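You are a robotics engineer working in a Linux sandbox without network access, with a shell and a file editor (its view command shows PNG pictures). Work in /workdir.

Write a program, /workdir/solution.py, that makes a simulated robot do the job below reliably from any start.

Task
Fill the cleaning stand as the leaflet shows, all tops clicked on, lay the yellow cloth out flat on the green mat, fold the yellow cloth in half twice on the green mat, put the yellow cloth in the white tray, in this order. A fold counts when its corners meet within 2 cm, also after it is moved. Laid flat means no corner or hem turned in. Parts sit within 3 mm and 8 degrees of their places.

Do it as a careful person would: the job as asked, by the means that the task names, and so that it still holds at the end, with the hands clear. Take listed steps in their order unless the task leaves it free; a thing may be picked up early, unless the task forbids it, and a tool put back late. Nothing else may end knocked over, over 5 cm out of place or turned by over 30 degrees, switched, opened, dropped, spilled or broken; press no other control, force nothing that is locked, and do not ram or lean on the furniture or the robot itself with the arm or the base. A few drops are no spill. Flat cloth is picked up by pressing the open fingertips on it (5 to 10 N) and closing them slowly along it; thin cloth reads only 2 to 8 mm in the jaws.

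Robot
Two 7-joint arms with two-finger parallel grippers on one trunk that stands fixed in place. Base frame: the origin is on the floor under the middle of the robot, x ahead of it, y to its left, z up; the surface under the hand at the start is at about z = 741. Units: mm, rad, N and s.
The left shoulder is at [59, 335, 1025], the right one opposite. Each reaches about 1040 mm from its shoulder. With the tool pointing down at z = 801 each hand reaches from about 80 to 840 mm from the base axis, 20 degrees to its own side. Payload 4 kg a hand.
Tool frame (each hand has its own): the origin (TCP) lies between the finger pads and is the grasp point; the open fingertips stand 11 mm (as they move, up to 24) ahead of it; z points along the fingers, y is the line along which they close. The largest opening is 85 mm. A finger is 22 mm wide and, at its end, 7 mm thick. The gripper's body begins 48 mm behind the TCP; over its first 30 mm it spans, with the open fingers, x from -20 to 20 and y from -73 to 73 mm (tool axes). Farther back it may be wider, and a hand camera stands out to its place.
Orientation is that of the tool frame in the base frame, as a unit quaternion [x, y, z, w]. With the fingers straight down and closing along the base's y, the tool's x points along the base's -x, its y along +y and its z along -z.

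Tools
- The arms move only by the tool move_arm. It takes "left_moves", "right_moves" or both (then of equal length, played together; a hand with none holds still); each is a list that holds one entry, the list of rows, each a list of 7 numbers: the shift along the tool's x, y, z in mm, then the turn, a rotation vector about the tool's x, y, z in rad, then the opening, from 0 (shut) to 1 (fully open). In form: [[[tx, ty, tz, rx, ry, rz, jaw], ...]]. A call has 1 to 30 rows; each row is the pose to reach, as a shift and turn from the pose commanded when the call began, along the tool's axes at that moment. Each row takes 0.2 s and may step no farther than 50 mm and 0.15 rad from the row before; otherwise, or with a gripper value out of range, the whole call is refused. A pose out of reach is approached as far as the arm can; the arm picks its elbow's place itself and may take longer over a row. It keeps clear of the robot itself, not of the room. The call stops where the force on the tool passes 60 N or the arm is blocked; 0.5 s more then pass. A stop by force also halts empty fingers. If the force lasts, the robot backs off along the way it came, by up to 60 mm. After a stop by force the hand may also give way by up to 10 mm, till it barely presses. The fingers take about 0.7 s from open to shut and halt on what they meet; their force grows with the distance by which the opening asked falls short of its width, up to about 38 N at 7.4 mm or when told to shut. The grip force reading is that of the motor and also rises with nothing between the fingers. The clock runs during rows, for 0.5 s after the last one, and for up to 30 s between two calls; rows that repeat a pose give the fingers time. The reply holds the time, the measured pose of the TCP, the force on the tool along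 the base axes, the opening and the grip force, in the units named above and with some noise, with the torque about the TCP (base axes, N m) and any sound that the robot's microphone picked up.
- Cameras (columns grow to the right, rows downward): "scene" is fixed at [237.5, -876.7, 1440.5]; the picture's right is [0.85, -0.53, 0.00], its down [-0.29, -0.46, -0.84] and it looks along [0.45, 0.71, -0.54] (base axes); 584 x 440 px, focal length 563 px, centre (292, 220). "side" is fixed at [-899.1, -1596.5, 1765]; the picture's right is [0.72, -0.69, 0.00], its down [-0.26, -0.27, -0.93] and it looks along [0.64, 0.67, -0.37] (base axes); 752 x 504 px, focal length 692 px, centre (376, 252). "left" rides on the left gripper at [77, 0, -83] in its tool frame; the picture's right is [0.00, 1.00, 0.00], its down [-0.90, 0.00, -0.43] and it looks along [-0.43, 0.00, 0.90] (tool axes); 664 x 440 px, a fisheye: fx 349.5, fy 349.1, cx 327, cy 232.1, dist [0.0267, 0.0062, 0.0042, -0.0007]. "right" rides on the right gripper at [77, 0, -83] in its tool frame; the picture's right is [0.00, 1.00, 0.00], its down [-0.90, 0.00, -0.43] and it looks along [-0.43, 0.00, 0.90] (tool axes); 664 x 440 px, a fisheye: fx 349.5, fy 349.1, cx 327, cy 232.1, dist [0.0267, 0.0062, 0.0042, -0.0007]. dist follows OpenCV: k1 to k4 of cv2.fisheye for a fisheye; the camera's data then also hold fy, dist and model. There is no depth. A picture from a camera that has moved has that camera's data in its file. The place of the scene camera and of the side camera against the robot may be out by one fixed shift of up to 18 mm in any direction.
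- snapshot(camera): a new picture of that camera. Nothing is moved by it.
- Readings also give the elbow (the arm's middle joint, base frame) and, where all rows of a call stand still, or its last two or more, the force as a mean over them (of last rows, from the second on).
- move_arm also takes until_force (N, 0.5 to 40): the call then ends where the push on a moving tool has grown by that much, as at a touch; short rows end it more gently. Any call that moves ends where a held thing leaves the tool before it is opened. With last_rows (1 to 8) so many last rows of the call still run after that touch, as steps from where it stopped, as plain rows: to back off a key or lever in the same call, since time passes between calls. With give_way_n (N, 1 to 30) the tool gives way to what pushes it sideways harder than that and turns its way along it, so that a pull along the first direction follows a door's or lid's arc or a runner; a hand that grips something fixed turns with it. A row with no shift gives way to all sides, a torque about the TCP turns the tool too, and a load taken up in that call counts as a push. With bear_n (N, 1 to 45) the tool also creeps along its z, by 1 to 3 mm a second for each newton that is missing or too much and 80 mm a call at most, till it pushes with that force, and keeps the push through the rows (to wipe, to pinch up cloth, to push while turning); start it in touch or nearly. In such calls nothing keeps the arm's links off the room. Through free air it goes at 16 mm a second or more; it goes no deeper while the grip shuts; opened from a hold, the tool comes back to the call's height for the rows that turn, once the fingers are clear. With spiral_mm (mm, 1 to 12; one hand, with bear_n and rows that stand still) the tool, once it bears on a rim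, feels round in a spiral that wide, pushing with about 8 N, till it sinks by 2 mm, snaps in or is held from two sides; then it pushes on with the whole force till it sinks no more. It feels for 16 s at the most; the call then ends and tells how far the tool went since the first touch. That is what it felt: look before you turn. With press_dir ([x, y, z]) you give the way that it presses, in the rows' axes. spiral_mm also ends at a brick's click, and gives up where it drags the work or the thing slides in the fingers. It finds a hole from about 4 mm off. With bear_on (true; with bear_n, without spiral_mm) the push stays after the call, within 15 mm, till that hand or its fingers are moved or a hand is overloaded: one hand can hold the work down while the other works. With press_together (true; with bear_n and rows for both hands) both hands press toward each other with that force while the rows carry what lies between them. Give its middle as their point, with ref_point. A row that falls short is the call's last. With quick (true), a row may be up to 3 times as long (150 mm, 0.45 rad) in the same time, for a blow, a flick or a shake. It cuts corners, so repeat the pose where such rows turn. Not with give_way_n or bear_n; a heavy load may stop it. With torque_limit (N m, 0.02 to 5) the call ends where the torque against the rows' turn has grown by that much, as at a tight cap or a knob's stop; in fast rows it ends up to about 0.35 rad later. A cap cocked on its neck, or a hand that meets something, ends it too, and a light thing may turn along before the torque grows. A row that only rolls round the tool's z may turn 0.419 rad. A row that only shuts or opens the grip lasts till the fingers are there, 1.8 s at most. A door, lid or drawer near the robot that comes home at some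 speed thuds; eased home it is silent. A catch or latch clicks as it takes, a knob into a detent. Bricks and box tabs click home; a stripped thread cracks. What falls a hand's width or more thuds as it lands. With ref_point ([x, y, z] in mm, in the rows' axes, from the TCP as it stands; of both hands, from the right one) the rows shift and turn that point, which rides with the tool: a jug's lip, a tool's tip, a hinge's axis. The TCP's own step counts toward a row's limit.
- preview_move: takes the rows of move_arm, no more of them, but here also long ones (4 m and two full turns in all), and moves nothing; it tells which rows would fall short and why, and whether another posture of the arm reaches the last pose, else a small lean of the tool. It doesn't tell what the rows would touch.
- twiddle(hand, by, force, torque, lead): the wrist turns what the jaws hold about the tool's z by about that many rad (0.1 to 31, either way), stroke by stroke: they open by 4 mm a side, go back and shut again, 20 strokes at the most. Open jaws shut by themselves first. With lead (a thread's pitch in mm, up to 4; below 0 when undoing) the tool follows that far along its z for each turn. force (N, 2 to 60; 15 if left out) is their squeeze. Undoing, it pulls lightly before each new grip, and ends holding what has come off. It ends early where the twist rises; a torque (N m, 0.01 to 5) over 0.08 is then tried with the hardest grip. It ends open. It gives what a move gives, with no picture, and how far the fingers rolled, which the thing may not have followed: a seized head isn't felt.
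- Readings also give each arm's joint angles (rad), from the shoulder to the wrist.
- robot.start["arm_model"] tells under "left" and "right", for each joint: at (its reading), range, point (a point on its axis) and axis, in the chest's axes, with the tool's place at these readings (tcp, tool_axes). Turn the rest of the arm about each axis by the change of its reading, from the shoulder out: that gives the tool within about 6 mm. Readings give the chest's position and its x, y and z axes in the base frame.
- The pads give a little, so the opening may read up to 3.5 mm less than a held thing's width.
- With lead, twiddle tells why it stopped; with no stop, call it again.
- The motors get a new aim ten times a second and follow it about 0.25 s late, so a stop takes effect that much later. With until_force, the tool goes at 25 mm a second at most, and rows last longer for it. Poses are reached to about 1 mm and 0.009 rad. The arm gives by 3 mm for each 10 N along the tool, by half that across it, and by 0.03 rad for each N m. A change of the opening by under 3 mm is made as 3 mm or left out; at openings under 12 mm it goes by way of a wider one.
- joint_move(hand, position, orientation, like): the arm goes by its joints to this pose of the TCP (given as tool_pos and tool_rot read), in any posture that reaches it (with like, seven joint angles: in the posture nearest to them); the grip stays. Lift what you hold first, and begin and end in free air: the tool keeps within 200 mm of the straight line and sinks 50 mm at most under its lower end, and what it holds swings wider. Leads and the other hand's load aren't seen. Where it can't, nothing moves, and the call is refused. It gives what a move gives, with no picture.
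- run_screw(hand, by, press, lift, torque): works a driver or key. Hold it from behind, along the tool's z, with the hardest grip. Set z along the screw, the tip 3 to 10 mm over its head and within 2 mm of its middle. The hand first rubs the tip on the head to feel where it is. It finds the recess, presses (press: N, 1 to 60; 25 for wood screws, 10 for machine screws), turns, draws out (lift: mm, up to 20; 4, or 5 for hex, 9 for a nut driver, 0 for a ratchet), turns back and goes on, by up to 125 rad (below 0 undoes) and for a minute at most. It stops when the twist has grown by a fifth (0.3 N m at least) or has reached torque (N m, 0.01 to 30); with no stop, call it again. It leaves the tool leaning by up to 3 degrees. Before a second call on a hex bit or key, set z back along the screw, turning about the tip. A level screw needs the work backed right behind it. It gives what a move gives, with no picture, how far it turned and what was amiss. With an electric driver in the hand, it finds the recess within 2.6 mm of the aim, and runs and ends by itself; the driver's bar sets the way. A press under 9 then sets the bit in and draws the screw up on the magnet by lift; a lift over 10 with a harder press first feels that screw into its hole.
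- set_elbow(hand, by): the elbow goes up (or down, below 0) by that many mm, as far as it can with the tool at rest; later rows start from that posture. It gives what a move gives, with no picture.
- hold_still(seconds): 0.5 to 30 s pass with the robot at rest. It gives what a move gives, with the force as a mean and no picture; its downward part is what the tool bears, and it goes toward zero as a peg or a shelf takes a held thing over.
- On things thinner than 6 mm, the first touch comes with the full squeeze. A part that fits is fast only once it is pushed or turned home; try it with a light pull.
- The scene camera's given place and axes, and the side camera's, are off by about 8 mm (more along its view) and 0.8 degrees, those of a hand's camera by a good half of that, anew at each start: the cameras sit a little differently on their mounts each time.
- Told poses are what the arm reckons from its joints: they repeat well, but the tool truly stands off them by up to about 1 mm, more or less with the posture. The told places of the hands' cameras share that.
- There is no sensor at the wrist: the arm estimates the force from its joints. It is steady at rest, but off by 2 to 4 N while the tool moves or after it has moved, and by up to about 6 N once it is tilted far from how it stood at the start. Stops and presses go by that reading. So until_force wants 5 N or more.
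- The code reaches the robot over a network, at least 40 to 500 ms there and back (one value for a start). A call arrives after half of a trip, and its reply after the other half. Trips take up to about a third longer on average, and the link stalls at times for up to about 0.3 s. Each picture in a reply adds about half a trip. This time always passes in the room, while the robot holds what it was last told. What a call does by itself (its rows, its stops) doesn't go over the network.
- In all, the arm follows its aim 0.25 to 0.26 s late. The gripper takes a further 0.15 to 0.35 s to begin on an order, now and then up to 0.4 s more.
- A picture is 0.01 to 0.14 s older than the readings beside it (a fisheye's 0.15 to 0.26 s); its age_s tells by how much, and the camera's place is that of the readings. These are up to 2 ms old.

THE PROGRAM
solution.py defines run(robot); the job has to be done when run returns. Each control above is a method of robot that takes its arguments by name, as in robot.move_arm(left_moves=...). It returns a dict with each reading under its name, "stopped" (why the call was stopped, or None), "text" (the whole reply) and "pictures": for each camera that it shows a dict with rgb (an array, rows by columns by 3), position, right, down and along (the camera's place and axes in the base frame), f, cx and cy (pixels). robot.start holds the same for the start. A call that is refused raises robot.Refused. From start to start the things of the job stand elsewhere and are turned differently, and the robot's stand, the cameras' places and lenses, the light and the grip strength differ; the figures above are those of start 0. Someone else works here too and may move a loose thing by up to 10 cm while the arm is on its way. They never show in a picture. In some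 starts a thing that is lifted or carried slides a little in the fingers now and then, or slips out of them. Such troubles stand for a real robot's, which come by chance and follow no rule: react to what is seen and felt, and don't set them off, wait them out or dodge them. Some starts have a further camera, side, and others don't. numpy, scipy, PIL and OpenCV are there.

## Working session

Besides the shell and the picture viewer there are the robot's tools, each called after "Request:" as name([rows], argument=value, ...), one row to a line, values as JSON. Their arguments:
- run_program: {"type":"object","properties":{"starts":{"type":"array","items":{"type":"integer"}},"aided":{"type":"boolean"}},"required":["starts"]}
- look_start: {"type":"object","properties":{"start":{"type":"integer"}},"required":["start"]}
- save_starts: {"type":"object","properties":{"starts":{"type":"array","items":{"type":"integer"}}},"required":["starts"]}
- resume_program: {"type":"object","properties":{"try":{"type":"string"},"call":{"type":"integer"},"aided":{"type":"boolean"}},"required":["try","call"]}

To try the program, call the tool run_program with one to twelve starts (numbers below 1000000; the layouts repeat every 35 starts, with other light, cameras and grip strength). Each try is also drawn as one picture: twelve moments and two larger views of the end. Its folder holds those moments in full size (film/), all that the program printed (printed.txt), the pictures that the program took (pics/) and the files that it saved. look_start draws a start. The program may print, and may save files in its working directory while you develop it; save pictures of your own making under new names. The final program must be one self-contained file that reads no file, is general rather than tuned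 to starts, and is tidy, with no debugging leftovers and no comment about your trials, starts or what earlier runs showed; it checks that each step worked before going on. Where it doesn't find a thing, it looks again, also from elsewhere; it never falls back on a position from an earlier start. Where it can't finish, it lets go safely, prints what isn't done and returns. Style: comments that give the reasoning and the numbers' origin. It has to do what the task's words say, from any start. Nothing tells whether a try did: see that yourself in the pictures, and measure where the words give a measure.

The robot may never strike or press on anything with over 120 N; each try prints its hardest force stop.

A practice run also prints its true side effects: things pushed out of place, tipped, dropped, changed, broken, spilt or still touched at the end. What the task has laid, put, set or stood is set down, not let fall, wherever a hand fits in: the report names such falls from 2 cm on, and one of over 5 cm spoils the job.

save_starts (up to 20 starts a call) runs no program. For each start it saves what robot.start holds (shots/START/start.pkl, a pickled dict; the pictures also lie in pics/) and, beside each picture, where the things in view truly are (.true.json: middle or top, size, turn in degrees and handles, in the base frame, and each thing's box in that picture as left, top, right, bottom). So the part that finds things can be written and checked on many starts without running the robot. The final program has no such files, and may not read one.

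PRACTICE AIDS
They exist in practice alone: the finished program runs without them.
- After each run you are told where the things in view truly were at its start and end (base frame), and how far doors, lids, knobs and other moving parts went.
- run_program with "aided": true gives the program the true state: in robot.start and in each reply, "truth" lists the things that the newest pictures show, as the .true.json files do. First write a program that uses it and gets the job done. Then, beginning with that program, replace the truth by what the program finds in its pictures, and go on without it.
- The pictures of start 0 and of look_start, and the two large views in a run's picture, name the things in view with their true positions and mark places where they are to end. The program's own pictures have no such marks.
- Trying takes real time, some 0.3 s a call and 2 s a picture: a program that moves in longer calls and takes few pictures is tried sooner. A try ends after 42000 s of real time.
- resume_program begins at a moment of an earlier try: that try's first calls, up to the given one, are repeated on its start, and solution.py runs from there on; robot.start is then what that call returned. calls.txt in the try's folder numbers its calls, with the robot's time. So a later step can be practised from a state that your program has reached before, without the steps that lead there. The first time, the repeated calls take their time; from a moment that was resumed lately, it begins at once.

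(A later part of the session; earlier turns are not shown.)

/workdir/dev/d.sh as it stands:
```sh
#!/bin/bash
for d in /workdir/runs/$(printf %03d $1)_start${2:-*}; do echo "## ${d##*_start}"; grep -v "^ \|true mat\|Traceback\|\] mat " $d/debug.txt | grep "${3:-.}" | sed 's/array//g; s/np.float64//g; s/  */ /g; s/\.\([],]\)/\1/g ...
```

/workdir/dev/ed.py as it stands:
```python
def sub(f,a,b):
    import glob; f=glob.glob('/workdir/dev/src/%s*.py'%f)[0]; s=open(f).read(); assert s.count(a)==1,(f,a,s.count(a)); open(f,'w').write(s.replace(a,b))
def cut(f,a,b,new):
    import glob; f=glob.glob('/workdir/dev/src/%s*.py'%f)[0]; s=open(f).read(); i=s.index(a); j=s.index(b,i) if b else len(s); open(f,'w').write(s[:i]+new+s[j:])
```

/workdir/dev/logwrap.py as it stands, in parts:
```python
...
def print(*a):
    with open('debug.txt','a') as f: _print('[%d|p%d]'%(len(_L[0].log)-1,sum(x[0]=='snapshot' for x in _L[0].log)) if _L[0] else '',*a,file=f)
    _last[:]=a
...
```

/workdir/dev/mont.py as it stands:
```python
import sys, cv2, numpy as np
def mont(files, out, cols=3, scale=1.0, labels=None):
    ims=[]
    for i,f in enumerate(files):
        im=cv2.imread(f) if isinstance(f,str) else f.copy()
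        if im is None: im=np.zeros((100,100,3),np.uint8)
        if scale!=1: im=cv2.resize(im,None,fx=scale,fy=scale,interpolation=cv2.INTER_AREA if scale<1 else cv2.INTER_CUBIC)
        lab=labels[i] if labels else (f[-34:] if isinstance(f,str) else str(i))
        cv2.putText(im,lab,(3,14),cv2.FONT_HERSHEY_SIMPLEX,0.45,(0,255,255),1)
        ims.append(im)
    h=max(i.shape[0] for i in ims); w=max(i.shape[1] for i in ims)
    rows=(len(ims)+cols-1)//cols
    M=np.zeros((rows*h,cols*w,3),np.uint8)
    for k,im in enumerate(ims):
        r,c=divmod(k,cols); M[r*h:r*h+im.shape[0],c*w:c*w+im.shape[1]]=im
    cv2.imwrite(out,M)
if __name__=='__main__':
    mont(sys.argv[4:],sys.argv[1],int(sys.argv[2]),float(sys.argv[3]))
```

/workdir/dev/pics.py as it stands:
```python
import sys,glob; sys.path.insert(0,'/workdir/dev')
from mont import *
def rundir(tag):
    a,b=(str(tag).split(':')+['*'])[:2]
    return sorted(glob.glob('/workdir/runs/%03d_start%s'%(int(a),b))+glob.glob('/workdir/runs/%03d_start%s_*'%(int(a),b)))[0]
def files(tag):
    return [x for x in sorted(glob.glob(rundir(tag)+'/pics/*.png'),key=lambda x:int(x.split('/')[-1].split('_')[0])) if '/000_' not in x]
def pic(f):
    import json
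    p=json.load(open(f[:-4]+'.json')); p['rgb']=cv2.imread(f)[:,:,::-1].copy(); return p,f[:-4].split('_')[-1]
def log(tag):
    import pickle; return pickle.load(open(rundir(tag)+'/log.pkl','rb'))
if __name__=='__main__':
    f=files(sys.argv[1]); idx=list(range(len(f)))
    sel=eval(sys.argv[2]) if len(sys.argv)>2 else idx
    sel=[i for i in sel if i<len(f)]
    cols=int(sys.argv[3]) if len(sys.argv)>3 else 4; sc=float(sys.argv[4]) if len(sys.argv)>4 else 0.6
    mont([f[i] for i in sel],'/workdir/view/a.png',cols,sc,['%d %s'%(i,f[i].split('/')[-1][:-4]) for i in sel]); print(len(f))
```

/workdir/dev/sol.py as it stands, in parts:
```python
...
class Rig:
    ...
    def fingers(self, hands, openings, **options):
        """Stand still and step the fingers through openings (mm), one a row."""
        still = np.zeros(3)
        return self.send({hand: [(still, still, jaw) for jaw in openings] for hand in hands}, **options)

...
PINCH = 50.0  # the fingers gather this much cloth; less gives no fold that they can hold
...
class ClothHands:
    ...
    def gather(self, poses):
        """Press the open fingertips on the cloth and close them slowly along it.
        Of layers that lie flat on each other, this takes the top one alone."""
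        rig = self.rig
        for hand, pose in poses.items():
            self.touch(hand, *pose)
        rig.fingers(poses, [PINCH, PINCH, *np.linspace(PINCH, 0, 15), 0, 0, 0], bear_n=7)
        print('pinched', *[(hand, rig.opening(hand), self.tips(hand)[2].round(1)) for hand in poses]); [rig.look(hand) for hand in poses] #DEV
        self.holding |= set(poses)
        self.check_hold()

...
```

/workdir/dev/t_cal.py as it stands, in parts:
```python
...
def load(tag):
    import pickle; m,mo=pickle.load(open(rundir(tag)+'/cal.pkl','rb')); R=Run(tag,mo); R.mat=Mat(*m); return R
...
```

```bash
cd /workdir && python3 dev/cs.py 89 | cut -c1-900 && dev/d.sh 89 153 'pinched\|TROUBLE\|felt\|FLAT' 160 | tail -50
```

```text
140: stand(0 troubles) | .29#79 r2.5 l2.2 c312 .50#91 !(no second corner lies open) r2.2 c311 l2.2 c315 .66#108 P2.5 .77#111 | .99#112 FLAT P2.5/2.5 | .49#118 oh25/24 R(3,5,0.96,0) F3.2:2.8/3.2:2.1 | .26#127 S10 R(2,9,0.97,0) E4.0 S9 | .25#133 S10 R(2,7,0.95,0) in-21 Done.
141: stand(1 troubles) | .26#79 r2.3 l2.0 c296 .55#88 P2.3 .64#91 | .83#92 f1.3 P3.2/2.3 .78#98 | 1.01#99 FLAT P3.2/2.3 | .50#105 oh25/27 R(4,3,0.97,0) F2.9:11.5/2.3:19.3 | .26#114 S13 R(2,6,0.97,0) E5.5 S12 | .26#120 S14 R(5,2,0.97,0) in-21 Done.
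153: stand(0 troubles) | .25#72 r3.6 l2.1 c257 r2.1 c319 l2.1 c316 .60#99 P2.1 .79#102 | .99#103 FLAT P2.4/9.6 | .49#109 oh26/29 R(4,2,0.97,0) P3.6 l2.1 c224 r0.0 r2.1 c304 l2.1 c312 .45#146 P2.4 .78#149 | .99#150 FLAT P3.9/3.6 !(the cloth is not in the fingers) | .90#155 f-0.0 P37.5/39.6 !(the cloth is not in the fingers) | .92#160 f-0.0 P3.6/4.8 .74#166 | 1.00#167 FLAT P3.9/2.4 !(the cloth is not in the fingers) | .91#172 f0.0 P10.5/3.3 .76#178 | 1.00#179 FLAT P2.7/2.4 | .50#185 oh27/25 R(4,2,0.97,0) F3.3:3.5/3.3:3.5 | .25#194 S7 R(0.5,4,0.98,0) E4.5 S9 | .24#200 S23 R(18,0.25,0.86,357) r5.7 l2.1 c163 r2.1 c332 l2.1 c288 .42#226 P2.4 .42#229 | .81#230 f1.6 P2.4/6.3 .81#236 | 1.00#237 FLAT P2.4/2.4 | .49#243 oh28/25 R(7,1,0.97,0) F3.6:0.0/3.3:1.0 | .26#252 S11 R(0.5,6,0.99,0) E5.1 S14 !(the cloth is not in the fingers) | .24#257 S13 R(-0.0,0.35,0.95,241) in-13 Done.
155: stand(1 troubles) | .30#80 r2.1 l2.1 c312 .51#91 P2.1 .74#94 | .99#95 FLAT P2.3/3.1 | .49#101 oh25/28 R(2,4,0.97,0) F2.9:3.4/6.8:0.1 | .26#110 S10 R(2,5,0.97,0) E5.7 S10 | .25#116 S16 R(10,1,0.94,0) in-8 Done.
156: stand(2 troubles) | .26#90 r2.8 l2.0 c286 r2.0 c319 l1.6 c321 .67#115 P2.0 .78#118 | .99#119 FLAT P2.4/2.4 | .50#125 oh24/24 R(3,3,0.97,0) F3.6:0.4/2.0:45.5 !(e strip's end slipped from the fingers) | .42#129 oh24/24 R(7,2,0.82,332) P3.2 l2.8 c137 r2.8 c248 l2.4 c221 r3.2 c211 l2.8 c232 r8.4 c231 l2.0 c358 .65#192 P2.4 .79#195 | .99#196 FLAT P2.4/2.4 | .50#202 oh24/25 R(6,3,0.96,0) F2.8:3.9/2.4:14.3 | .26#211 S8 R(2,4,0.97,0) E4.8 S7 | .25#217 S9 R(3,1,0.95,0) in-15 Done.
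158: stand(0 troubles) | .31#71 r0.0 P1.9 l1.9 c314 .48#82 !(no second corner lies open) r2.3 c304 l1.9 c320 .58#97 P1.9 .81#100 | .99#101 FLAT P2.3/2.3 | .49#107 oh27/25 R(3,3,0.96,0) F2.7:3.7/2.7:3.5 | .26#116 S8 R(0.04,5,0.99,0) E5.3 S8 | .25#122 S11 R(4,2,0.95,0) in-17 Done.
159: stand(3 troubles) | !(the white tray is not in view) | !(the white tray is not in view) | !(the white tray is not in view) | !(the white tray is not in view) | !(the white tray is not in view) | !(the white tray is not in view) | !(the white tray is not in view) | !(the white tray is not in view) NOT:. Reason: the white tray is not in view.
160: stand(0 troubles) | .32#71 r0.0 P1.8 l2.1 c329 .45#83 P3.8 .70#86 | 1.00#87 FLAT P37.1/38.8 !(the cloth is not in the fingers) | .94#92 f1.6 P2.8/2.4 .82#98 | 1.01#99 FLAT P2.8/2.4 | .49#105 oh24/28 R(5,4,0.96,0) F2.8:11.1/2.4:15.2 | .26#114 S13 R(4,6,0.96,0) E5.2 S12 | .26#120 S22 R(9,2,0.95,0) in-21 Done.
164: stand(1 troubles) | .28#80 r1.6 l2.0 c305 .57#91 P2.4 .71#94 | .99#95 FLAT P2.4/2.4 | .49#101 oh25/24 R(4,3,0.96,0) F2.8:2.6/3.2:1.9 | .26#110 S10 R(-0.5,6,0.98,0) E4.8 S10 | .24#116 S9 R(2,-0.0,0.96,0) in-25 Done.
166: stand(0 troubles) | .30#72 r0.0 P2.4 l1.9 c321 .44#82 P2.4 .77#85 | 1.00#86 FLAT P2.4/2.4 | .51#92 oh23/21 R(13,3,0.97,0) F2.9:6.2/3.1:2.2 | .26#101 S18 R(2,8,0.96,0) E5.5 S20 | .26#107 S20 R(4,6,0.96,0) in-14 Done.
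167: stand(0 troubles) | .25#75 r3.2 l2.0 c290 .46#84 !(no second corner lies open) r2.0 c317 l2.0 c299 .61#100 P2.4 .80#103 | 1.00#104 FLAT P2.4/2.4 | .50#110 oh24/24 R(5,5,0.96,0) F2.8:3.3/2.8:14.3 | .26#119 S8 R(3,6,0.97,0) E5.2 S7 | .24#125 S6 R(2,2,0.95,0) in-24 Done.
168: stand(2 troubles) | .31#90 r2.4 l2.0 c309 .48#101 !(no second corner lies open) r2.0 c319 l2.0 c329 .47#117 !(no second corner lies open) r2.0 c344 l2.0 c342 .62#137 P4.4 !(the cloth is not in the fingers) r2.0 c336 l2.0 c326 .67#155 P2.0 .77#158 | 1.00#159 FLAT P2.4/2.4 | .50#165 oh24/23 R(4,5,0.96,0) F2.4:33.2/3.3:1.6 | .26#174 S11 R(2,6,0.97,0) E5.9 S10 | .25#180 S10 R(3,1,0.96,0) in-25 Done.
[600|p147] felt right [-98.5 -44.06 -0.2 ] pitch 0.00
[601|p147] pinched ('right', 2.4, (2.7))
[617|p150] felt left [-65.7 157.01 2.88] pitch 0.00
[624|p150] felt right [-42.2 -95.92 2.63] pitch 0.00
[631|p151] FLAT 0
[640|p153] felt left [-32.08 134.79 -0.09] pitch 0.00
[642|p153] felt right [ -34.33 -130.95 -0.3 ] pitch 0.00
[643|p153] pinched ('left', 3.9, (3.1)) ('right', 3.6, (3.1))
[645|p155] TROUBLE the cloth is not in the fingers
[667|p158] felt left [-132.35 136.08 -0.02] pitch 0.00
[669|p158] felt right [-133.12 -129.26 -0.27] pitch 0.00
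[670|p158] pinched ('left', 37.5, (1.6)) ('right', 39.6, (1.6))
[672|p160] TROUBLE the cloth is not in the fingers
[694|p163] felt left [-128.57 137.22 -0.22] pitch 0.00
[696|p163] felt right [-133.43 -129.07 -0.17] pitch 0.00
[697|p163] pinched ('left', 3.6, (2.9)) ('right', 4.8, (5.3))
[713|p167] felt left [-70.15 125.25 2.87] pitch 0.00
[720|p167] felt right [ -72.25 -129.18 2.7 ] pitch 0.00
[727|p168] FLAT 0
[736|p170] felt left [-33.59 130.82 -0.42] pitch 0.00
[738|p170] felt right [ -34.43 -134.49 -0.09] pitch 0.00
[739|p170] pinched ('left', 3.9, (3.1)) ('right', 2.4, (2.8))
[741|p172] TROUBLE the cloth is not in the fingers
[763|p175] felt left [-134.5 129.97 -0.17] pitch 0.00
[765|p175] felt right [-128.78 -137.09 -0.19] pitch 0.00
[766|p175] pinched ('left', 10.5, (2.8)) ('right', 3.3, (6.2))
[782|p179] felt left [-56.45 123.46 2.81] pitch 0.00
[789|p179] felt right [ -65.62 -131.81 2.61] pitch 0.00
[796|p180] FLAT 0
[805|p182] felt left [-32.67 131.76 -0.1 ] pitch 0.00
[807|p182] felt right [ -33.37 -135.07 -0.19] pitch 0.00
[808|p182] pinched ('left', 2.7, (2.8)) ('right', 2.4, (2.7))
[859|p196] felt right [-107.82 -92.96 -3.01] pitch 0.00
[860|p196] edge pinched 4.5 [-87.49 -73.53 2.3 ] [-85.97 -71.33 0. ]
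[968|p227] felt right [-114.29 -30.26 -0.17] pitch 0.00
[969|p227] pinched ('right', 2.4, (2.6))
[985|p230] felt left [-216.83 71.6 1.73] pitch 0.00
[992|p230] felt right [-84.4 -79.06 2.5 ] pitch 0.00
[1008|p233] felt left [-205.28 -120.16 -0.56] pitch 0.00
[1010|p233] felt right [ 61.77 -118.07 -0.28] pitch 0.00
[1011|p233] pinched ('left', 2.4, (2.3)) ('right', 6.3, (4.9))
[1027|p237] felt left [-46.28 124.28 2.8 ] pitch 0.00
[1034|p237] felt right [ -55.75 -130.09 2.78] pitch 0.00
[1041|p238] FLAT 0
[1050|p240] felt left [-32.32 130.81 -0.37] pitch 0.00
[1052|p240] felt right [ -35.47 -135.01 -0.29] pitch 0.00
[1053|p240] pinched ('left', 2.4, (2.5)) ('right', 2.4, (2.8))
[1108|p254] felt right [-106. -91.28 -3.01] pitch 0.00
[1109|p254] edge pinched 5.1 [-85.92 -70.89 2.63] [-85.23 -69.35 0. ]
[1114|p255] TROUBLE the cloth is not in the fingers
```

```bash
cd /workdir/dev && python3 calls.py 89:153,640,646 -r | cut -c1-600; echo; python3 calls.py 89:153,669,673 -r| cut -c1-600; echo; python3 calls.py 89:153,738,742 -r| cut -c1-600; cat calls.py; cat logwrap.py
```

```text
89:153 640 move_ 0 [566.4, -192.4, 830.1] F [1.5, 0.8, -0.4] o 50.1  stopped in row 8 (left hand): the force on the tool changed by as much as w 
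89:153 641 move_ [0.82, 0.51, 40.13, -0.0, 0.0, -0.01, 0.59] [565.5, -192.5, 789.3] F [-0.3, 1.0, -1.1] o 50.1   
89:153 642 move_ [0.54, -0.35, 53.33, -0.0, -0.0, 0.0, 0.59] [566.2, -193.3, 759.7] F [-0.3, 1.5, 0.3] o 50.1  stopped in row 8 (right hand): the force on the tool changed by as much as  
89:153 643 move_ [0.0, 0.0, 0.0, 0.0, 0.0, 0.0, 0.0] [566.8, -192.9, 763.1] F [0.2, 1.3, 0.3] o 3.6  stopped in row 16 (left hand): the held thing left the tool; the commanded  
89:153 646 move_ 0 [566.7, -192.7, 763.2] F [-0.3, 1.6, -0.3] o 3.6   

89:153 669 move_ [-0.14, -0.42, 54.23, 0.0, 0.0, -0.0, 0.59] [467.6, -187.0, 759.7] F [0.2, 1.2, 1.3] o 50.4  stopped in row 8 (right hand): the force on the tool changed by as much as  
89:153 670 move_ [0.0, 0.0, 0.0, 0.0, 0.0, 0.0, 0.0] [467.6, -186.5, 761.6] F [0.3, 1.0, 0.4] o 39.6  stopped in row 6 (right hand): the held thing left the tool; the commanded  
89:153 673 move_ 0 [467.7, -186.5, 761.6] F [0.1, 0.6, 0.3] o 39.6   

89:153 738 move_ [0.06, -0.01, 54.43, 0.0, -0.0, -0.0, 0.59] [566.0, -196.9, 759.9] F [0.6, 1.5, 1.0] o 50.4  stopped in row 8 (right hand): the force on the tool changed by as much as  
89:153 739 move_ [0.0, 0.0, 0.0, 0.0, 0.0, 0.0, 0.0] [567.2, -197.1, 762.9] F [0.1, 0.5, -0.9] o 2.4  stopped in row 16 (left hand): the held thing left the tool; the commanded  
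89:153 742 move_ 0 [567.5, -197.1, 762.7] F [-0.8, -0.6, 0.2] o 3.3   
import sys; sys.path.insert(0,'/workdir/dev')
from pics import *
np.set_printoptions(precision=2,suppress=True,linewidth=220)
def show(tag,a,b,h='left'):
    L=log(tag)
    for k in range(a,min(b+1,len(L))):
        n,kw,r=L[k]
        if n=='snapshot': continue
        arg=np.round(kw[h+'_moves'][0][-1],2).tolist() if h+'_moves' in kw else np.round(kw.get('like',0),2).tolist()
        print(tag,k,n[:5],arg,r.get(h+'_tool_pos'),'F',r.get(h+'_contact_force'),'o',r.get(h+'_opening'),r.get(h+'_joint angles') if '-j' in sys.argv else '',(r.get('stopped') or r.get('refused') or '')[:75],r.get('heard') or '')
if __name__=='__main__':
    for t in sys.argv[1:]:
        if t[0]!='-': tag,a,b=t.split(','); show(tag,int(a),int(b),'right' if '-r' in sys.argv else 'left')

# ---- dev logging wrapper
import pickle as _pk, time as _tm, traceback as _tb
class _Log:
    def __init__(s,robot):
        s._r=robot; s.start=robot.start; s.Refused=robot.Refused; s.log=[('start',{},s._strip(robot.start))]; s.truth={}; s._tr(robot.start)
    def _tr(s,r):
        t=r.get('truth')
        if t:
            for x in (t['things'] if isinstance(t,dict) else t): s.truth[x['name']]=x
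    def _strip(s,r):
        r=dict(r); r['pictures']={c:{k:v for k,v in p.items() if k!='rgb'} for c,p in (r.get('pictures') or {}).items()}; return r
    def __getattr__(s,n):
        f=getattr(s._r,n)
        def call(**kw):
            t=_tm.time()
            try: r=f(**kw)
            except s.Refused as e:
                s.log.append((n,kw,{'refused':str(e)})); raise
            q=s._strip(r); q['real']=_tm.time()-t; s.log.append((n,kw,q)); s._tr(r); return r
        return call
_print=print
_L=[None]
def print(*a):
    with open('debug.txt','a') as f: _print('[%d|p%d]'%(len(_L[0].log)-1,sum(x[0]=='snapshot' for x in _L[0].log)) if _L[0] else '',*a,file=f)
    _last[:]=a
_last=[]
np.set_printoptions(precision=2,suppress=True,linewidth=200)
def run(robot):
    L=_Log(robot); _L[0]=L; t=_tm.time()
    try: main(L)
    except Exception: print(_tb.format_exc()); _print(_tb.format_exc()[-120:]); _last[:]=[]
    finally:
        _pk.dump(L.log,open('log.pkl','wb')); _print('real %.0f s;'%(_tm.time()-t),' '.join(map(str,_last))[:200])
_N=dict(zip([SPRAY,BULB,GLUE,TUBE,BRUSH,SPRAY_CAP,NOZZLE,DROPPER_CAP,SWAB_CAP],['screen spray bottle','dust blower bulb','glue remover bottle','swab tube','lens brush','spray cap','blower nozzle','dropper cap','swab cap']))
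def TRUE(shape):
    t=_L[0].truth.get(_N[shape]); return t and (t['centre'],t['tilt'])
def ERR(p):
    t=_L[0].truth.get(_N[p.shape] if isinstance(p,Part) else 'cleaning stand')
    if not t: return ''
    if isinstance(p,Part): return 'ERR %s tilt %.0f/%d'%(np.round(p.middle-t['centre'],1),np.degrees(np.arccos(np.clip(p.axis[2],-1,1))),t['tilt'])
    return 'ERR %s yaw %.1f'%(np.round(p.top-UP*15-t['centre'],1),np.degrees(wrap(p.yaw-np.radians(t['yaw']))))
def SAVE(mat,mo):
    _pk.dump((np.r_[mat.centre,mat.yaw,2*mat.half],mo),open('cal.pkl','wb')); print('true mat',_L[0].truth.get('green mat'))
def BAD(p):
    t=_L[0].truth.get(_N[p.shape])
    if not t: return False
    ax=UP if t['tilt']<45 else heading(np.radians(t['yaw'])) if t['tilt']<135 else -UP
    return norm(p.middle-t['centre'])>4.5 or p.axis@ax<0.9
def CLOTH_(mat,label='',snap=True):
    if snap: _L[0].snapshot(camera='scene')
    t=_L[0].truth.get('yellow cloth')
    if not t: return None
    c=mat.to_local(np.array(t['own_corners'])); print('CLOTH',label,np.round(c).astype(int).tolist(),t.get('lies_open'),'t',[x[2]['time_s'] for x in _L[0].log if 'time_s' in x[2]][-1]); return c
TIME_LIMIT=1e9
ARC_TEST=[]
```

```bash
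cd /workdir/dev && cat > t_left.py <<'E'
import sys,glob,re,collections; sys.path.insert(0,'/workdir/dev')
from pics import *
import pickle
C=collections.Counter()
for d in sorted(glob.glob('/workdir/runs/0[6-9]*_start*')):
    try: L=pickle.load(open(d+'/log.pkl','rb'))
    except Exception: continue
    for k,(n,kw,r) in enumerate(L):
        s=r.get('stopped') or ''
        if 'left the tool' in s:
            h='left' if 'left hand' in s else 'right'
            rows=kw.get(h+'_moves',[[[0]*7]])[0]
            opts={a:b for a,b in kw.items() if 'moves' not in a and a not in('position','like','orientation')}
            print(d[-14:],k,n,opts,len(rows),'jaw %.2f->%.2f'%(rows[0][6],rows[-1][6]),'mv',np.round(rows[-1][:3]),s[:32],r.get(h+'_opening'))
E
python3 t_left.py | tail -70; python3 - <<'E'
import pickle
L=pickle.load(open('/workdir/runs/089_start153/log.pkl','rb'))
print(L[643][2]['stopped']); print(L[643][2]['text'][:1500])
E
```

```text
ns/062_start44 253 move_arm {} 12 jaw 0.00->0.00 mv [-166.  -90.  -88.] stopped in row 7 (left hand): th 0.0
ns/062_start45 336 move_arm {} 12 jaw 0.00->0.00 mv [  59.    5. -287.] stopped in row 5 (right hand): t 0.0
ns/062_start47 548 move_arm {'bear_n': 7} 20 jaw 0.59->0.00 mv [0. 0. 0.] stopped in row 16 (left hand): t 4.0
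ns/062_start48 284 move_arm {} 18 jaw 0.00->0.00 mv [-211.  -93. -102.] stopped in row 8 (left hand): th 0.0
ns/062_start48 312 move_arm {} 26 jaw 0.00->0.00 mv [38. 88. 56.] stopped in row 11 (left hand): t 0.0
ns/062_start48 481 move_arm {'bear_n': 7} 20 jaw 0.59->0.00 mv [0. 0. 0.] stopped in row 16 (left hand): t 3.2
ns/062_start48 523 move_arm {'bear_n': 7} 20 jaw 0.59->0.00 mv [0. 0. 0.] stopped in row 16 (right hand):  3.7
ns/062_start48 755 move_arm {} 12 jaw 0.64->0.04 mv [ -1.  10. -24.] stopped in row 12 (left hand): t 9.9
ns/068_start31 426 move_arm {'bear_n': 7} 20 jaw 0.59->0.00 mv [0. 0. 0.] stopped in row 16 (right hand):  4.1
ns/069_start50 456 move_arm {'bear_n': 7} 20 jaw 0.59->0.00 mv [0. 0. 0.] stopped in row 16 (right hand):  3.1
ns/069_start51 573 move_arm {} 9 jaw 0.00->0.00 mv [  62.  -34. -174.] stopped in row 6 (left hand): th 0.0
ns/069_start52 259 move_arm {} 25 jaw 0.00->0.00 mv [ 11.   1. -23.] stopped in row 8 (left hand): th 0.0
ns/069_start53 428 move_arm {'bear_n': 7} 21 jaw 0.59->0.04 mv [0. 0. 0.] stopped in row 17 (right hand):  3.5
ns/069_start53 471 move_arm {'bear_n': 7} 20 jaw 0.59->0.00 mv [0. 0. 0.] stopped in row 16 (right hand):  4.0
ns/069_start53 540 move_arm {'bear_n': 7} 20 jaw 0.59->0.00 mv [0. 0. 0.] stopped in row 16 (left hand): t 4.0
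ns/069_start56 701 move_arm {} 12 jaw 0.64->0.04 mv [  0.  10. -25.] stopped in row 12 (left hand): t 4.0
ns/069_start56 724 move_arm {} 12 jaw 0.64->0.04 mv [ -0. -10. -24.] stopped in row 12 (right hand):  3.6
ns/069_start56 747 move_arm {} 12 jaw 0.64->0.04 mv [  0.   9. -25.] stopped in row 12 (left hand): t 3.6
ns/069_start57 320 move_arm {'bear_n': 7} 20 jaw 0.59->0.00 mv [0. 0. 0.] stopped in row 16 (right hand):  4.0
ns/069_start57 401 move_arm {'bear_n': 7} 20 jaw 0.59->0.00 mv [0. 0. 0.] stopped in row 16 (right hand):  3.6
ns/069_start57 763 move_arm {'bear_n': 7} 20 jaw 0.59->0.00 mv [0. 0. 0.] stopped in row 16 (left hand): t 4.0
ns/069_start57 805 move_arm {'bear_n': 7} 20 jaw 0.59->0.00 mv [0. 0. 0.] stopped in row 16 (left hand): t 3.2
ns/069_start59 567 move_arm {} 12 jaw 0.64->0.04 mv [ -0.   9. -25.] stopped in row 12 (left hand): t 3.6
ns/069_start59 569 move_arm {} 28 jaw 0.04->0.04 mv [289.  15.  -9.] stopped in row 6 (left hand): th 1.9
ns/069_start59 591 move_arm {} 12 jaw 0.64->0.04 mv [  0.  10. -24.] stopped in row 12 (left hand): t 3.1
ns/069_start60 456 move_arm {} 28 jaw 0.04->0.04 mv [291.  16. -10.] stopped in row 3 (left hand): th 3.3
ns/071_start56 29 move_arm {} 10 jaw 0.76->0.76 mv [  -9.    8. -198.] stopped in row 4 (left hand): th 64.4
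ns/072_start56 14 move_arm {} 9 jaw 0.19->0.19 mv [ -32.   18. -166.] stopped in row 3 (left hand): th 15.1
ns/072_start56 30 move_arm {} 9 jaw 0.71->0.71 mv [ -18.   25. -176.] stopped in row 3 (left hand): th 59.2
ns/074_start63 454 move_arm {'bear_n': 7} 20 jaw 0.59->0.00 mv [0. 0. 0.] stopped in row 16 (right hand):  4.1
ns/074_start63 555 move_arm {'bear_n': 7} 20 jaw 0.59->0.00 mv [0. 0. 0.] stopped in row 16 (right hand):  3.6
ns/074_start64 517 move_arm {} 28 jaw 0.03->0.03 mv [288. -23.   9.] stopped in row 8 (right hand): t 3.0
ns/074_start64 542 move_arm {} 1 jaw 0.00->0.00 mv [0 0 0] stopped in row 3 (right hand): t 4.2
ns/074_start64 544 move_arm {} 3 jaw 0.03->0.03 mv [0. 0. 0.] stopped in row 3 (left hand): th 2.7
ns/074_start67 275 move_arm {} 16 jaw 0.00->0.00 mv [298. 163. -92.] stopped in row 15 (left hand): t 0.0
ns/074_start67 487 move_arm {'bear_n': 7} 20 jaw 0.59->0.00 mv [0. 0. 0.] stopped in row 16 (left hand): t 4.0
ns/074_start71 525 move_arm {} 1 jaw 0.00->0.00 mv [0 0 0] stopped in row 3 (right hand): t 4.0
ns/074_start71 526 move_arm {} 3 jaw 0.04->0.04 mv [0. 0. 0.] stopped in row 2 (right hand): t 5.2
ns/074_start76 491 move_arm {} 28 jaw 0.04->0.04 mv [284. -25.   9.] stopped in row 4 (right hand): t 3.6
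ns/074_start95 822 move_arm {'bear_n': 7} 20 jaw 0.59->0.00 mv [0. 0. 0.] stopped in row 16 (right hand):  3.3
ns/075_start72 232 move_arm {} 17 jaw 0.00->0.00 mv [-162. -170.  -89.] stopped in row 6 (left hand): th 0.0
ns/075_start72 576 move_arm {} 8 jaw 0.03->0.03 mv [0. 0. 0.] stopped in row 7 (right hand): t 3.2
ns/075_start93 495 move_arm {} 12 jaw 0.64->0.04 mv [ -1.   9. -24.] stopped in row 12 (left hand): t 2.4
ns/075_start93 498 move_arm {} 8 jaw 0.03->0.03 mv [0. 0. 0.] stopped in row 8 (left hand): th 5.9
s/083_start130 10 move_arm {} 30 jaw 0.06->0.06 mv [  93. -139.    2.] stopped in row 9 (right hand): t 5.1
ns/088_start65 549 move_arm {} 1 jaw 0.00->0.00 mv [0 0 0] stopped in row 1 (left hand): th 3.1
ns/088_start74 558 move_arm {} 8 jaw 0.03->0.03 mv [0. 0. 0.] stopped in row 8 (left hand): th 3.2
ns/088_start79 359 move_arm {} 18 jaw 0.00->0.00 mv [-214. -163. -102.] stopped in row 13 (left hand): t 0.0
ns/088_start79 417 move_arm {} 18 jaw 0.00->0.00 mv [-216.  -90. -102.] stopped in row 7 (left hand): th 0.0
ns/088_start82 549 move_arm {} 8 jaw 0.04->0.04 mv [0. 0. 0.] stopped in row 3 (left hand): th 2.7
ns/088_start92 250 move_arm {} 26 jaw 0.00->0.00 mv [-110.  -26. -196.] stopped in row 26 (left hand): t 0.0
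ns/088_start94 269 joint_move {'hand': 'left'} 1 jaw 0.00->0.00 mv [0 0 0] stopped (left hand): the held th 0.0
ns/088_start95 430 move_arm {'bear_n': 7} 20 jaw 0.59->0.00 mv [0. 0. 0.] stopped in row 16 (right hand):  4.3
ns/088_start95 491 move_arm {'bear_n': 7} 20 jaw 0.59->0.00 mv [0. 0. 0.] stopped in row 16 (right hand):  4.0
s/089_start153 491 move_arm {'bear_n': 7} 20 jaw 0.59->0.00 mv [0. 0. 0.] stopped in row 16 (right hand):  3.6
s/089_start153 643 move_arm {'bear_n': 7} 20 jaw 0.59->0.00 mv [0. 0. 0.] stopped in row 16 (left hand): t 3.9
s/089_start153 670 move_arm {'bear_n': 7} 20 jaw 0.59->0.00 mv [0. 0. 0.] stopped in row 6 (right hand): t 39.6
s/089_start153 739 move_arm {'bear_n': 7} 20 jaw 0.59->0.00 mv [0. 0. 0.] stopped in row 16 (left hand): t 3.9
s/089_start153 1077 move_arm {} 12 jaw 0.64->0.04 mv [  0.   9. -25.] stopped in row 12 (left hand): t 3.6
s/089_start155 485 move_arm {} 8 jaw 0.04->0.04 mv [0. 0. 0.] stopped in row 1 (right hand): t 3.1
s/089_start156 320 move_arm {} 25 jaw 0.00->0.00 mv [ 11.  -2. -24.] stopped in row 17 (left hand): t 0.0
s/089_start156 574 move_arm {} 1 jaw 0.00->0.00 mv [0 0 0] stopped in row 5 (right hand): t 12.4
s/089_start156 585 move_arm {} 28 jaw 0.03->0.03 mv [289.  18.  -3.] stopped in row 28 (left hand): t 3.2
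s/089_start160 374 move_arm {'bear_n': 7} 20 jaw 0.59->0.00 mv [0. 0. 0.] stopped in row 16 (right hand):  3.8
s/089_start160 417 move_arm {'bear_n': 7} 20 jaw 0.59->0.00 mv [0. 0. 0.] stopped in row 6 (right hand): t 38.8
s/089_start168 551 move_arm {'bear_n': 7} 20 jaw 0.59->0.00 mv [0. 0. 0.] stopped in row 16 (right hand):  4.4
stopped in row 16 (left hand): the held thing left the tool; the commanded pose is now the measured one
time_s: 1375.4
left_tool_pos: [581.4, 71.3, 763.1]
left_tool_rot: [-0.686, 0.727, -0.002, -0.002]
left_contact_force: [1.2, -1.2, 1.9]
left_mean force: [0.66, -1.02, 7.23]
left_ft_torque: [0.18, 0.15, -0.03]
left_opening: 3.9
left_gripper_force: 0.0
left_joint angles: [0.518, 0.939, 0.12, 1.328, -0.131, 0.881, 1.264]
left_elbow: [358.0, 166.1, 1272.9]
right_tool_pos: [566.8, -192.9, 763.1]
right_tool_rot: [-0.687, 0.727, 0.001, 0.003]
right_contact_force: [0.2, 1.3, 0.3]
right_mean force: [-1.38, 0.79, 7.45]
right_ft_torque: [-0.19, -0.04, -0.15]
right_opening: 3.6
right_gripper_force: 0.3
right_joint angles: [0.009, 0.895, -0.431, 1.555, 0.469, 0.792, -2.257]
right_elbow: [387.1, -333.0, 1290.1]
left joints allow a turn about the tool's z of: [2.443, -4.887]
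right joints allow a turn about the tool's z of: [1.92, -5.76]
chest position: [0.1, 0.0, 1024.9]
chest axes: [[1.0, 0.0, 0.0], [0.0, 1.0, 0.0], [0.0, 0.0, 1.0]]
stopped in row 16 (left hand): the held thing left the tool; the commanded pose is now the measured one
```

```bash
cd /workdir && python3 - <<'E'
import sys; sys.path.insert(0,'dev')
from ed import *
sub('75','''        rig.fingers(poses, [PINCH, PINCH, *np.linspace(PINCH, 0, 15), 0, 0, 0], bear_n=7)
''','''        jaws = np.pad(np.linspace(PINCH, 0, 15), (2, 3), "edge")
        for _ in range(3):  # the robot stops whenever it takes the sliding cloth for lost
            if not rig.fingers(poses, jaws, bear_n=7):
                break
            jaws = jaws[jaws <= max(min(map(rig.opening, poses)) - 3, 0)]
''')
E
cd dev; cat t_tow5.py; python3 t_tow5.py 88 89; cat t_strip.py; python3 t_strip.py 88 89
```

```text
import re,ast,glob,sys,numpy as np
from sol import *
np.set_printoptions(precision=0,suppress=True,linewidth=220)
def cor(l): return np.array(ast.literal_eval(re.search(r'\[\[.*\]\]',l)[0]),float)
def spread(c): return max(norm(a-b) for a in c for b in c)
out=[]
for run in sys.argv[1:]:
  for d in sorted(glob.glob('/workdir/runs/%03d_start*'%int(run))):
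    r,s=re.findall(r'(\d+)_start(\d+)',d)[0]; tag='%d:%s'%(int(r),s)
    D=open(d+'/debug.txt').read().split('\n')
    for k,l in enumerate(D):
        if '] tow [' not in l: continue
        a=np.array(re.search(r'tow \[(.*?)\]',l)[1].split(),float)
        try:
            c0=cor(D[k-1]); j=next(i for i in range(k,len(D)) if '] patch' in D[i]); c1=cor(D[j+1])
        except Exception: continue
        R=turn(UP*np.radians(a[2]-a[0]))
        d0=(c0[1]+c0[2]-c0[0]-c0[3])/2; 
        top=np.argsort(c0[:,2]+1e-3*np.arange(4)); 
        f=lambda c:(c[top[2:]].mean(0)-c[top[:2]].mean(0))
        tr=[x for x in D[:k] if '] tray' in x][-1]
        out.append((a[2]+7-a[1],tag,int(s)%35,a,re.search(r'\(\[(.*?)\]',tr)[1][:-4],'S%.0f>%.0f'%(spread(c0),spread(c1)),f(c0)[:2],(f(c1)@R-f(c0))[:2],'#%d'%(int(re.match(r'\[\d+\|p(\d+)',D[j])[1])-1),D[j].split('box')[1]))
for o in sorted(out,key=lambda o:o[0]): _=sys.stdout.write('%.0f '%o[0]+' '.join(map(str,o[1:]))+'\n')
-42 89:166 26 [-133.  -50.  -99.]  224. , -346.5,    S20>20 [-6.  8.] [ -3. -10.] #107  [152. 155.] [140. 144. 155. 151.] [0.5 1.  0.6 0.4]
-36 89:140 0 [-132.  -53.  -96.]  206. , -352.5,    S9>10 [-1.  6.] [-2. -0.] #133  [150. 156.] [147. 144. 155. 149.] [0.3 0.3 1.1 0.6]
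-18 88:95 25 [-133.  -44.  -68.]  303.5, -277.5,    S21>15 [6. 2.] [ 4. -5.] #159  [151. 149.] [148. 148. 141. 151.] [0.5 0.4 0.9 0.5]
-16 88:92 22 [-133.  -47.  -71.]  269., -333.,   S8>8 [-1. -0.] [-1.  1.] #112  [151. 148.] [148. 151. 127. 148.] [0.2 0.4 1.3 0.3]
22 89:167 27 [-133.  -72.  -57.]  126.5, -364.5,    S7>6 [0. 2.] [ 1. -3.] #125  [151. 150.] [148. 143. 128. 147.] [0.4 0.3 1.8 0.3]
22 88:79 9 [-132.  -57.  -42.]  233., -330.,   S12>10 [2. 8.] [-0. -1.] #165  [156. 151.] [149. 142. 144. 152.] [0.3 0.4 1.  1.8]
24 89:160 20 [-134.  -55.  -38.]  239. , -325.5,    S12>22 [ 3. -6.] [ 0. -8.] #120  [158. 150.] [150. 149. 146. 159.] [0.8 0.5 0.4 1.1]
27 88:66 31 [-134.  -66.  -45.]  167., -345.,   S9>16 [-3. -1.] [ -1. -10.] #126  [159. 149.] [148. 129. 139. 159.] [0.3 0.3 1.9 2. ]
28 88:80 10 [-133.  -56.  -35.]  246.5, -327. ,    S9>9 [4. 0.] [-2. -2.] #108  [151. 151.] [149. 150. 147. 147.] [0.3 0.4 0.4 0.3]
29 89:158 18 [-134.  -50.  -28.]  290., -315.,   S8>11 [-4.  4.] [-1. -2.] #122  [152. 150.] [151. 153. 130. 149.] [0.5 0.3 0.9 0.3]
34 89:155 15 [-134.  -65.  -38.]  171.5, -334.5,    S10>16 [-2. -0.] [-3. -9.] #116  [159. 150.] [147. 151. 132. 151.] [0.3 0.3 0.9 2. ]
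35 88:65 30 [-134.  -51.  -22.]  284., -306.,   S10>11 [-6. -2.] [-2.  2.] #134  [154. 149.] [149. 150. 124. 153.] [0.3 0.3 0.8 0.7]
38 89:164 24 [-134.  -69.  -38.]  161. , -370.5,    S10>9 [-6.  5.] [ 1. -4.] #116  [150. 148.] [148. 142. 131. 150.] [0.5 0.2 1.5 0.4]
39 88:74 4 [-133.  -57.  -25.]  239. , -322.5,    S10>11 [-2.  4.] [ 2. -7.] #137  [152. 149.] [146. 143. 136. 148.] [0.3 0.2 1.3 0.3]
41 89:141 1 [-133.  -54.  -20.]  275. , -316.5,    S12>14 [ 3. -6.] [-2. -3.] #120  [153. 150.] [150. 149. 147. 152.] [0.5 0.4 0.4 0.5]
43 89:168 28 [-134.  -64.  -28.]  210.5, -357. ,    S10>10 [6. 1.] [-1. -5.] #180  [151. 150.] [149. 138. 141. 149.] [0.3 0.4 1.3 0.3]
46 89:156 16 [-134.  -75.  -36.]  131. , -379.5,    S7>9 [-1.  3.] [-1. -8.] #217  [151. 150.] [148. 141. 134. 150.] [0.2 0.4 1.3 0.4]
50 88:75 5 [-133.  -71.  -28.]  164., -354.,   S16>16 [ 1. -2.] [0. 2.] #124  [151. 151.] [149. 145. 136. 150.] [0.2 0.3 1.  0.6]
51 89:153 13 [-134.  -54.  -11.]  261.5, -307.5,    S9>23 [-2. -2.] [ -6. -15.] #200  [166. 149.] [149. 132. 114. 169.] [0.3 0.2 1.8 1.5]
51 89:153 13 [-134.  -55.  -11.]  261.5, -307.5,    S14>13 [-4.  4.] [-1. -4.] #257  [148. 149.] [149. 143. 132. 148.] [0.4 0.4 1.  0.3]
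55 88:81 11 [-133.  -59.  -11.]  239. , -331.5,    S12>13 [-4.  0.] [-1. -3.] #106  [153. 149.] [149. 148. 142. 151.] [0.2 0.4 0.5 0.4]
57 88:82 12 [-134.  -64.  -13.]  206. , -328.5,    S9>14 [-2. -1.] [-3. -5.] #136  [152. 149.] [149. 150. 133. 151.] [0.2 0.4 0.8 0.5]
import re,glob,sys,ast,numpy as np
O=[];P=[]
C=lambda l:np.array(ast.literal_eval(re.search(r'\[\[.*\]\]',l).group()))
for run in sys.argv[1:]:
  for d in sorted(glob.glob('/workdir/runs/%03d_start*'%int(run))):
    r,s=re.findall(r'(\d+)_start(\d+)',d)[0]; D=open(d+'/debug.txt').read().split('\n')
    for k,l in enumerate(D):
        if '] overhangs' in l and 'CLOTH' in D[k-1]:
            oh=[float(x) for x in re.findall(r'\(([-\d.]+)\)',l)]; c=C(D[k-1]); o=np.argsort(c[:,0]); far=c[o[2]]-c[o[3]]; near=c[o[0]]-c[o[1]]
            ok=any('] faces' in x for x in D[k:k+4]); pin=[x for x in D[:k] if '] pinched' in x]
            nx=[i for i in range(k,len(D)) if 'CLOTH  [' in D[i]]; S=''
            if ok and nx and 'beyond' in D[nx[0]+1]:
                c2=C(D[nx[0]]); S='S%d S2d %d'%(max(np.linalg.norm(a-b) for a in c2 for b in c2),max(np.linalg.norm((a-b)[:2]) for a in c2 for b in c2))
                P.append((max(np.linalg.norm(a-b) for a in c2 for b in c2),'%s:%s %s off %s %s %s %s'%(int(r),s,S,np.round(c2[o[:2]].mean(0)-c2[o[2:]].mean(0)),D[nx[0]+1].split('] ')[1],D[nx[0]+2].split('? ')[1][:22],D[nx[0]-1].split('] ')[-1])))
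            O.append((np.linalg.norm(far),'%s:%s #%d far %s near %s oh %.0f/%.0f %s cr %s fl %s %s %s P%s'%(int(r),s,int(re.match(r'\[\d+\|p(\d+)',l)[1])-1,far,near,*oh,D[k+1].split('? ')[1][:19],D[k+1].split()[-1],D[k-2].split('] ')[-1],'OK' if ok else 'REJ',S,re.findall(r"', ([\d.]+)",pin[-1]) if pin else '')))
for _,o in sorted(O): print(o)
print()
for _,o in sorted(P): print(o)
89:160 #105 far [-1 -1 -1] near [-5 -9 -2] oh 24/28 [4.94 3.54] 0.96253 cr 0 fl [1.1 1.5 0.3 0.4] OK S13 S2d 12 P['2.8', '2.4']
88:75 #109 far [-1 -1 -2] near [-6  7  7] oh 25/26 [2.08 4.  ] 0.97253 cr 0 fl [0.4 0.4 0.3 0.3] OK S17 S2d 17 P['2.4', '2.4']
89:164 #101 far [-1 -1 -2] near [-1  5  0] oh 25/24 [3.51 3.38] 0.96839 cr 0 fl [0.8 0.3 0.3 0.4] OK S9 S2d 7 P['2.4', '2.4']
88:80 #93 far [-2  2  0] near [-4  5  2] oh 23/24 [5.4  3.54] 0.97418 cr 0 fl [0.7 0.4 0.3 0.4] OK S9 S2d 7 P['2.4', '2.4']
89:153 #185 far [-2  0  2] near [-3  3  0] oh 27/25 [4.3  2.17] 0.97606 cr 0 fl [0.7 0.5 0.3 0.3] OK S7 S2d 5 P['2.7', '2.4']
88:81 #91 far [-1 -2 -2] near [-7  4  5] oh 26/28 [2.99 4.42] 0.96514 cr 0 fl [0.7 0.6 0.2 0.3] OK S11 S2d 7 P['2.3', '2.3']
88:82 #121 far [-2 -1 -2] near [-4  6  6] oh 24/26 [5.62 3.63] 0.97061 cr 0 fl [0.5 0.5 0.2 0.3] OK S10 S2d 8 P['2.4', '2.4']
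89:155 #101 far [ 0 -2 -3] near [-6  3  4] oh 25/28 [2.27 3.5 ] 0.97085 cr 0 fl [0.5 0.7 0.2 0.4] OK S10 S2d 5 P['2.3', '3.1']
88:95 #144 far [-3 -2 -1] near [-4  7  3] oh 26/26 [-2.18  2.16] 0.982 cr 0 fl [0.7 0.5 0.3 0.3] OK S21 S2d 17 P['2.3', '2.3']
88:65 #119 far [-2 -3 -2] near [-1  4  1] oh 25/26 [3.01 2.94] 0.97416 cr 0 fl [0.9 0.4 0.2 0.3] OK S7 S2d 7 P['2.5', '2.5']
89:167 #110 far [-2 -1 -4] near [-1  6  1] oh 24/24 [5.35 4.68] 0.96756 cr 0 fl [0.5 0.4 0.2 0.2] OK S8 S2d 6 P['2.4', '2.4']
88:66 #111 far [-3 -3 -2] near [-2  4  0] oh 25/25 [1.  3.5] 0.9731513 cr 0 fl [1.2 0.4 0.2 0.3] OK S9 S2d 6 P['2.3', '2.3']
88:79 #150 far [-3 -2 -3] near [-1  6  2] oh 23/24 [5.2  3.56] 0.97754 cr 0 fl [0.4 0.4 0.2 0.3] OK S12 S2d 11 P['2.3', '2.3']
88:92 #97 far [-3 -4 -1] near [-2  6  0] oh 23/26 [6.09 4.15] 0.97428 cr 0 fl [0.5 0.4 0.1 0.2] OK S6 S2d 5 P['2.3', '2.3']
89:168 #165 far [-4 -2 -3] near [ 0 -7 -3] oh 24/23 [4.2  4.91] 0.96927 cr 0 fl [0.5 0.5 0.2 0.4] OK S10 S2d 10 P['2.4', '2.4']
89:140 #118 far [-5 -2 -1] near [-1 -5 -1] oh 25/24 [2.75 4.75] 0.96273 cr 0 fl [0.5 0.7 0.2 0.4] OK S10 S2d 9 P['2.5', '2.5']
89:158 #107 far [-5 -1 -2] near [-1  3  7] oh 27/25 [2.64 3.46] 0.96803 cr 0 fl [0.9 0.4 0.2 0.3] OK S8 S2d 7 P['2.3', '2.3']
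89:156 #129 far [-5 -2 -2] near [-2 18  1] oh 24/24 [7.49 2.37] 0.82100 cr 332 fl [1.7 0.6 0.3 0.3] REJ  P['2.4', '2.4']
89:156 #125 far [-6 -1 -2] near [-1  5  2] oh 24/24 [3.41 2.76] 0.97633 cr 0 fl [0.6 0.4 0.2 0.3] OK  P['2.4', '2.4']
89:141 #105 far [-7  0 -1] near [-3 -9 -7] oh 25/27 [3.6  3.29] 0.97879 cr 0 fl [0.5 0.8 0.3 0.3] OK S12 S2d 12 P['3.2', '2.3']
89:156 #202 far [-3 -3 -6] near [-1  4  8] oh 24/25 [5.6  3.45] 0.96712 cr 0 fl [0.5 0.5 0.2 0.3] OK S8 S2d 7 P['2.4', '2.4']
88:74 #118 far [-7  0  5] near [-10   2   8] oh 26/23 [8.37 2.73] 0.96225 cr 0 fl [0.6 0.4 0.2 0.3] OK  P['2.5', '2.5']
88:74 #122 far [-7  0  5] near [-3 -3  8] oh 25/24 [9.21 2.96] 0.95134 cr 0 fl [1.1 0.5 0.3 0.3] OK S10 S2d 8 P['2.5', '2.5']
89:153 #243 far [-9  3 -1] near [-7  1  1] oh 28/25 [6.82 1.18] 0.97192 cr 0 fl [0.6 0.4 0.2 0.7] OK S11 S2d 10 P['2.4', '2.4']
88:83 #173 far [ -2 -11   1] near [-1  4  5] oh 23/17 [7.31 0.31] 0.97209 cr 179 fl [0.4 0.4 0.3 0.4] REJ  P['2.3', '2.3']
88:83 #209 far [-1 15 -1] near [-3 -6 -5] oh 27/22 [3.99 0.02] 0.97385 cr 80 fl [0.6 0.4 0.5 0.4] OK S29 S2d 26 P['2.3', '2.6']
89:153 #109 far [-10  12  -1] near [ -2 -11  -7] oh 26/29 [4.   1.89] 0.97008 cr 0 fl [0.8 0.4 0.6 1.8] REJ  P['2.4', '9.6']
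89:166 #92 far [-5 14  6] near [-5  4 -2] oh 23/21 [12.95  2.85] 0.973 cr 0 fl [0.5 0.3 0.4 0.5] OK S17 S2d 15 P['2.4', '2.4']
88:83 #152 far [-15  14  -3] near [-16   3  -5] oh 21/13 [17.28  0.47] 0.968 cr 0 fl [0.4 0.5 0.5 1.6] REJ  P['2.3', '2.6']
88:83 #109 far [-14  32  -1] near [ -9  -4 -17] oh 25/40 [ 7.  13.5] 0.91795 cr 0 fl [0.6 0.5 0.3 1.6] REJ  P['2.3', '2.6']

88:92 S6 S2d 5 off [0. 0. 3.] beyond [0.03 1.32 0.  ] [1.55 5.75] 0.98206273 [0.5 0.5 0.4 0.2]
89:153 S7 S2d 5 off [-2. -2.  4.] beyond [0.1  0.18 0.  ] [0.5  4.14] 0.98545143 [0.3 0.4 0.3 0.3]
88:65 S7 S2d 7 off [-5.  1.  3.] beyond [-0.13  1.84  0.  ] [-0.5  5.5] 0.98258331 [0.4 0.5 0.3 0.4]
89:158 S8 S2d 7 off [-3.  4.  4.] beyond [1.07 5.89 0.  ] [0.04 4.52] 0.99008034 [0.4 0.5 0.3 0.7]
89:156 S8 S2d 7 off [0. 4. 4.] beyond [1.35 3.55 0.  ] [2.5 4.5] 0.9761944218 [0.5 0.3 0.4 0.2]
89:167 S8 S2d 6 off [1. 4. 5.] beyond [0.21 5.2  0.  ] [3.2  6.49] 0.97627395 [0.5 0.3 1.  0.3]
88:80 S9 S2d 7 off [4. 0. 5.] beyond [2.5  2.45 0.  ] [3.49 6.56] 0.96557195 [0.5 0.3 0.6 0.3]
88:66 S9 S2d 6 off [-3. -1.  8.] beyond [-0.61  0.03  0.  ] [-1.5  3.5] 0.99462943 [0.3 0.4 0.3 0.3]
89:164 S9 S2d 7 off [-5.  5.  4.] beyond [0.   7.11 0.  ] [-0.5  6.5] 0.98639930 [0.4 0.4 0.3 0.6]
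88:82 S10 S2d 8 off [-2. -1.  5.] beyond [-0.22  3.13  0.  ] [0.5 5.5] 0.9808683106 [0.5 0.4 0.5 0.5]
88:74 S10 S2d 8 off [-0.  5.  5.] beyond [-0.05  8.62  0.  ] [3.06 7.74] 0.96591590 [0.3 0.3 1.4 0.6]
89:140 S10 S2d 9 off [0. 6. 4.] beyond [0.   9.26 0.  ] [1.96 8.58] 0.97247459 [0.6 0.3 1.4 0.4]
89:155 S10 S2d 5 off [-3.  2.  5.] beyond [0.1  1.44 0.  ] [1.87 4.52] 0.97850110 [0.5 0.4 0.3 0.3]
89:168 S10 S2d 10 off [7. 1. 4.] beyond [5.08 2.58 0.  ] [1.5 6.5] 0.9755699189 [0.4 0.4 0.5 0.5]
89:153 S11 S2d 10 off [-2.  4.  4.] beyond [0.75 7.11 0.  ] [0.5 5.5] 0.9948139109 [0.6 0.3 0.4 0.6]
88:81 S11 S2d 7 off [-5.  1.  6.] beyond [-0.02  3.19  0.  ] [1.17 4.54] 0.98857030 [0.5 0.4 0.3 0.4]
88:79 S12 S2d 11 off [2. 8. 4.] beyond [0.57 9.55 0.  ] [1.91 9.81] 0.96586768 [0.4 0.2 1.5 0.3]
89:141 S12 S2d 12 off [ 3. -6.  3.] beyond [2.29 0.09 0.  ] [1.5  6.44] 0.97765070 [0.6 0.4 0.5 0.5]
89:160 S13 S2d 12 off [ 4. -8.  4.] beyond [4.19 0.21 0.  ] [4.5 5.5] 0.9685511493 [0.4 0.4 0.8 0.7]
88:75 S17 S2d 17 off [12.  8.  2.] beyond [11.34 10.54  0.  ] [ 4.68 10.12] 0.961757 [0.5 0.4 1.6 0.4]
89:166 S17 S2d 15 off [-4.  6.  4.] beyond [1.56 0.   0.  ] [1.5  7.85] 0.96760986 [0.7 0.5 1.6 0.3]
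88:95 S21 S2d 17 off [ 2.  4. 18.] beyond [10.33  8.34  0.  ] [3.5 9.5] 0.9477431712 [0.5 0.4 1.6 1.4]
88:83 S29 S2d 26 off [ 2. 18. 14.] beyond [ 8.98 16.59  0.  ] [ 0.97 12.68] 0.953987 [0.3 0.4 1.7 0.8]
```

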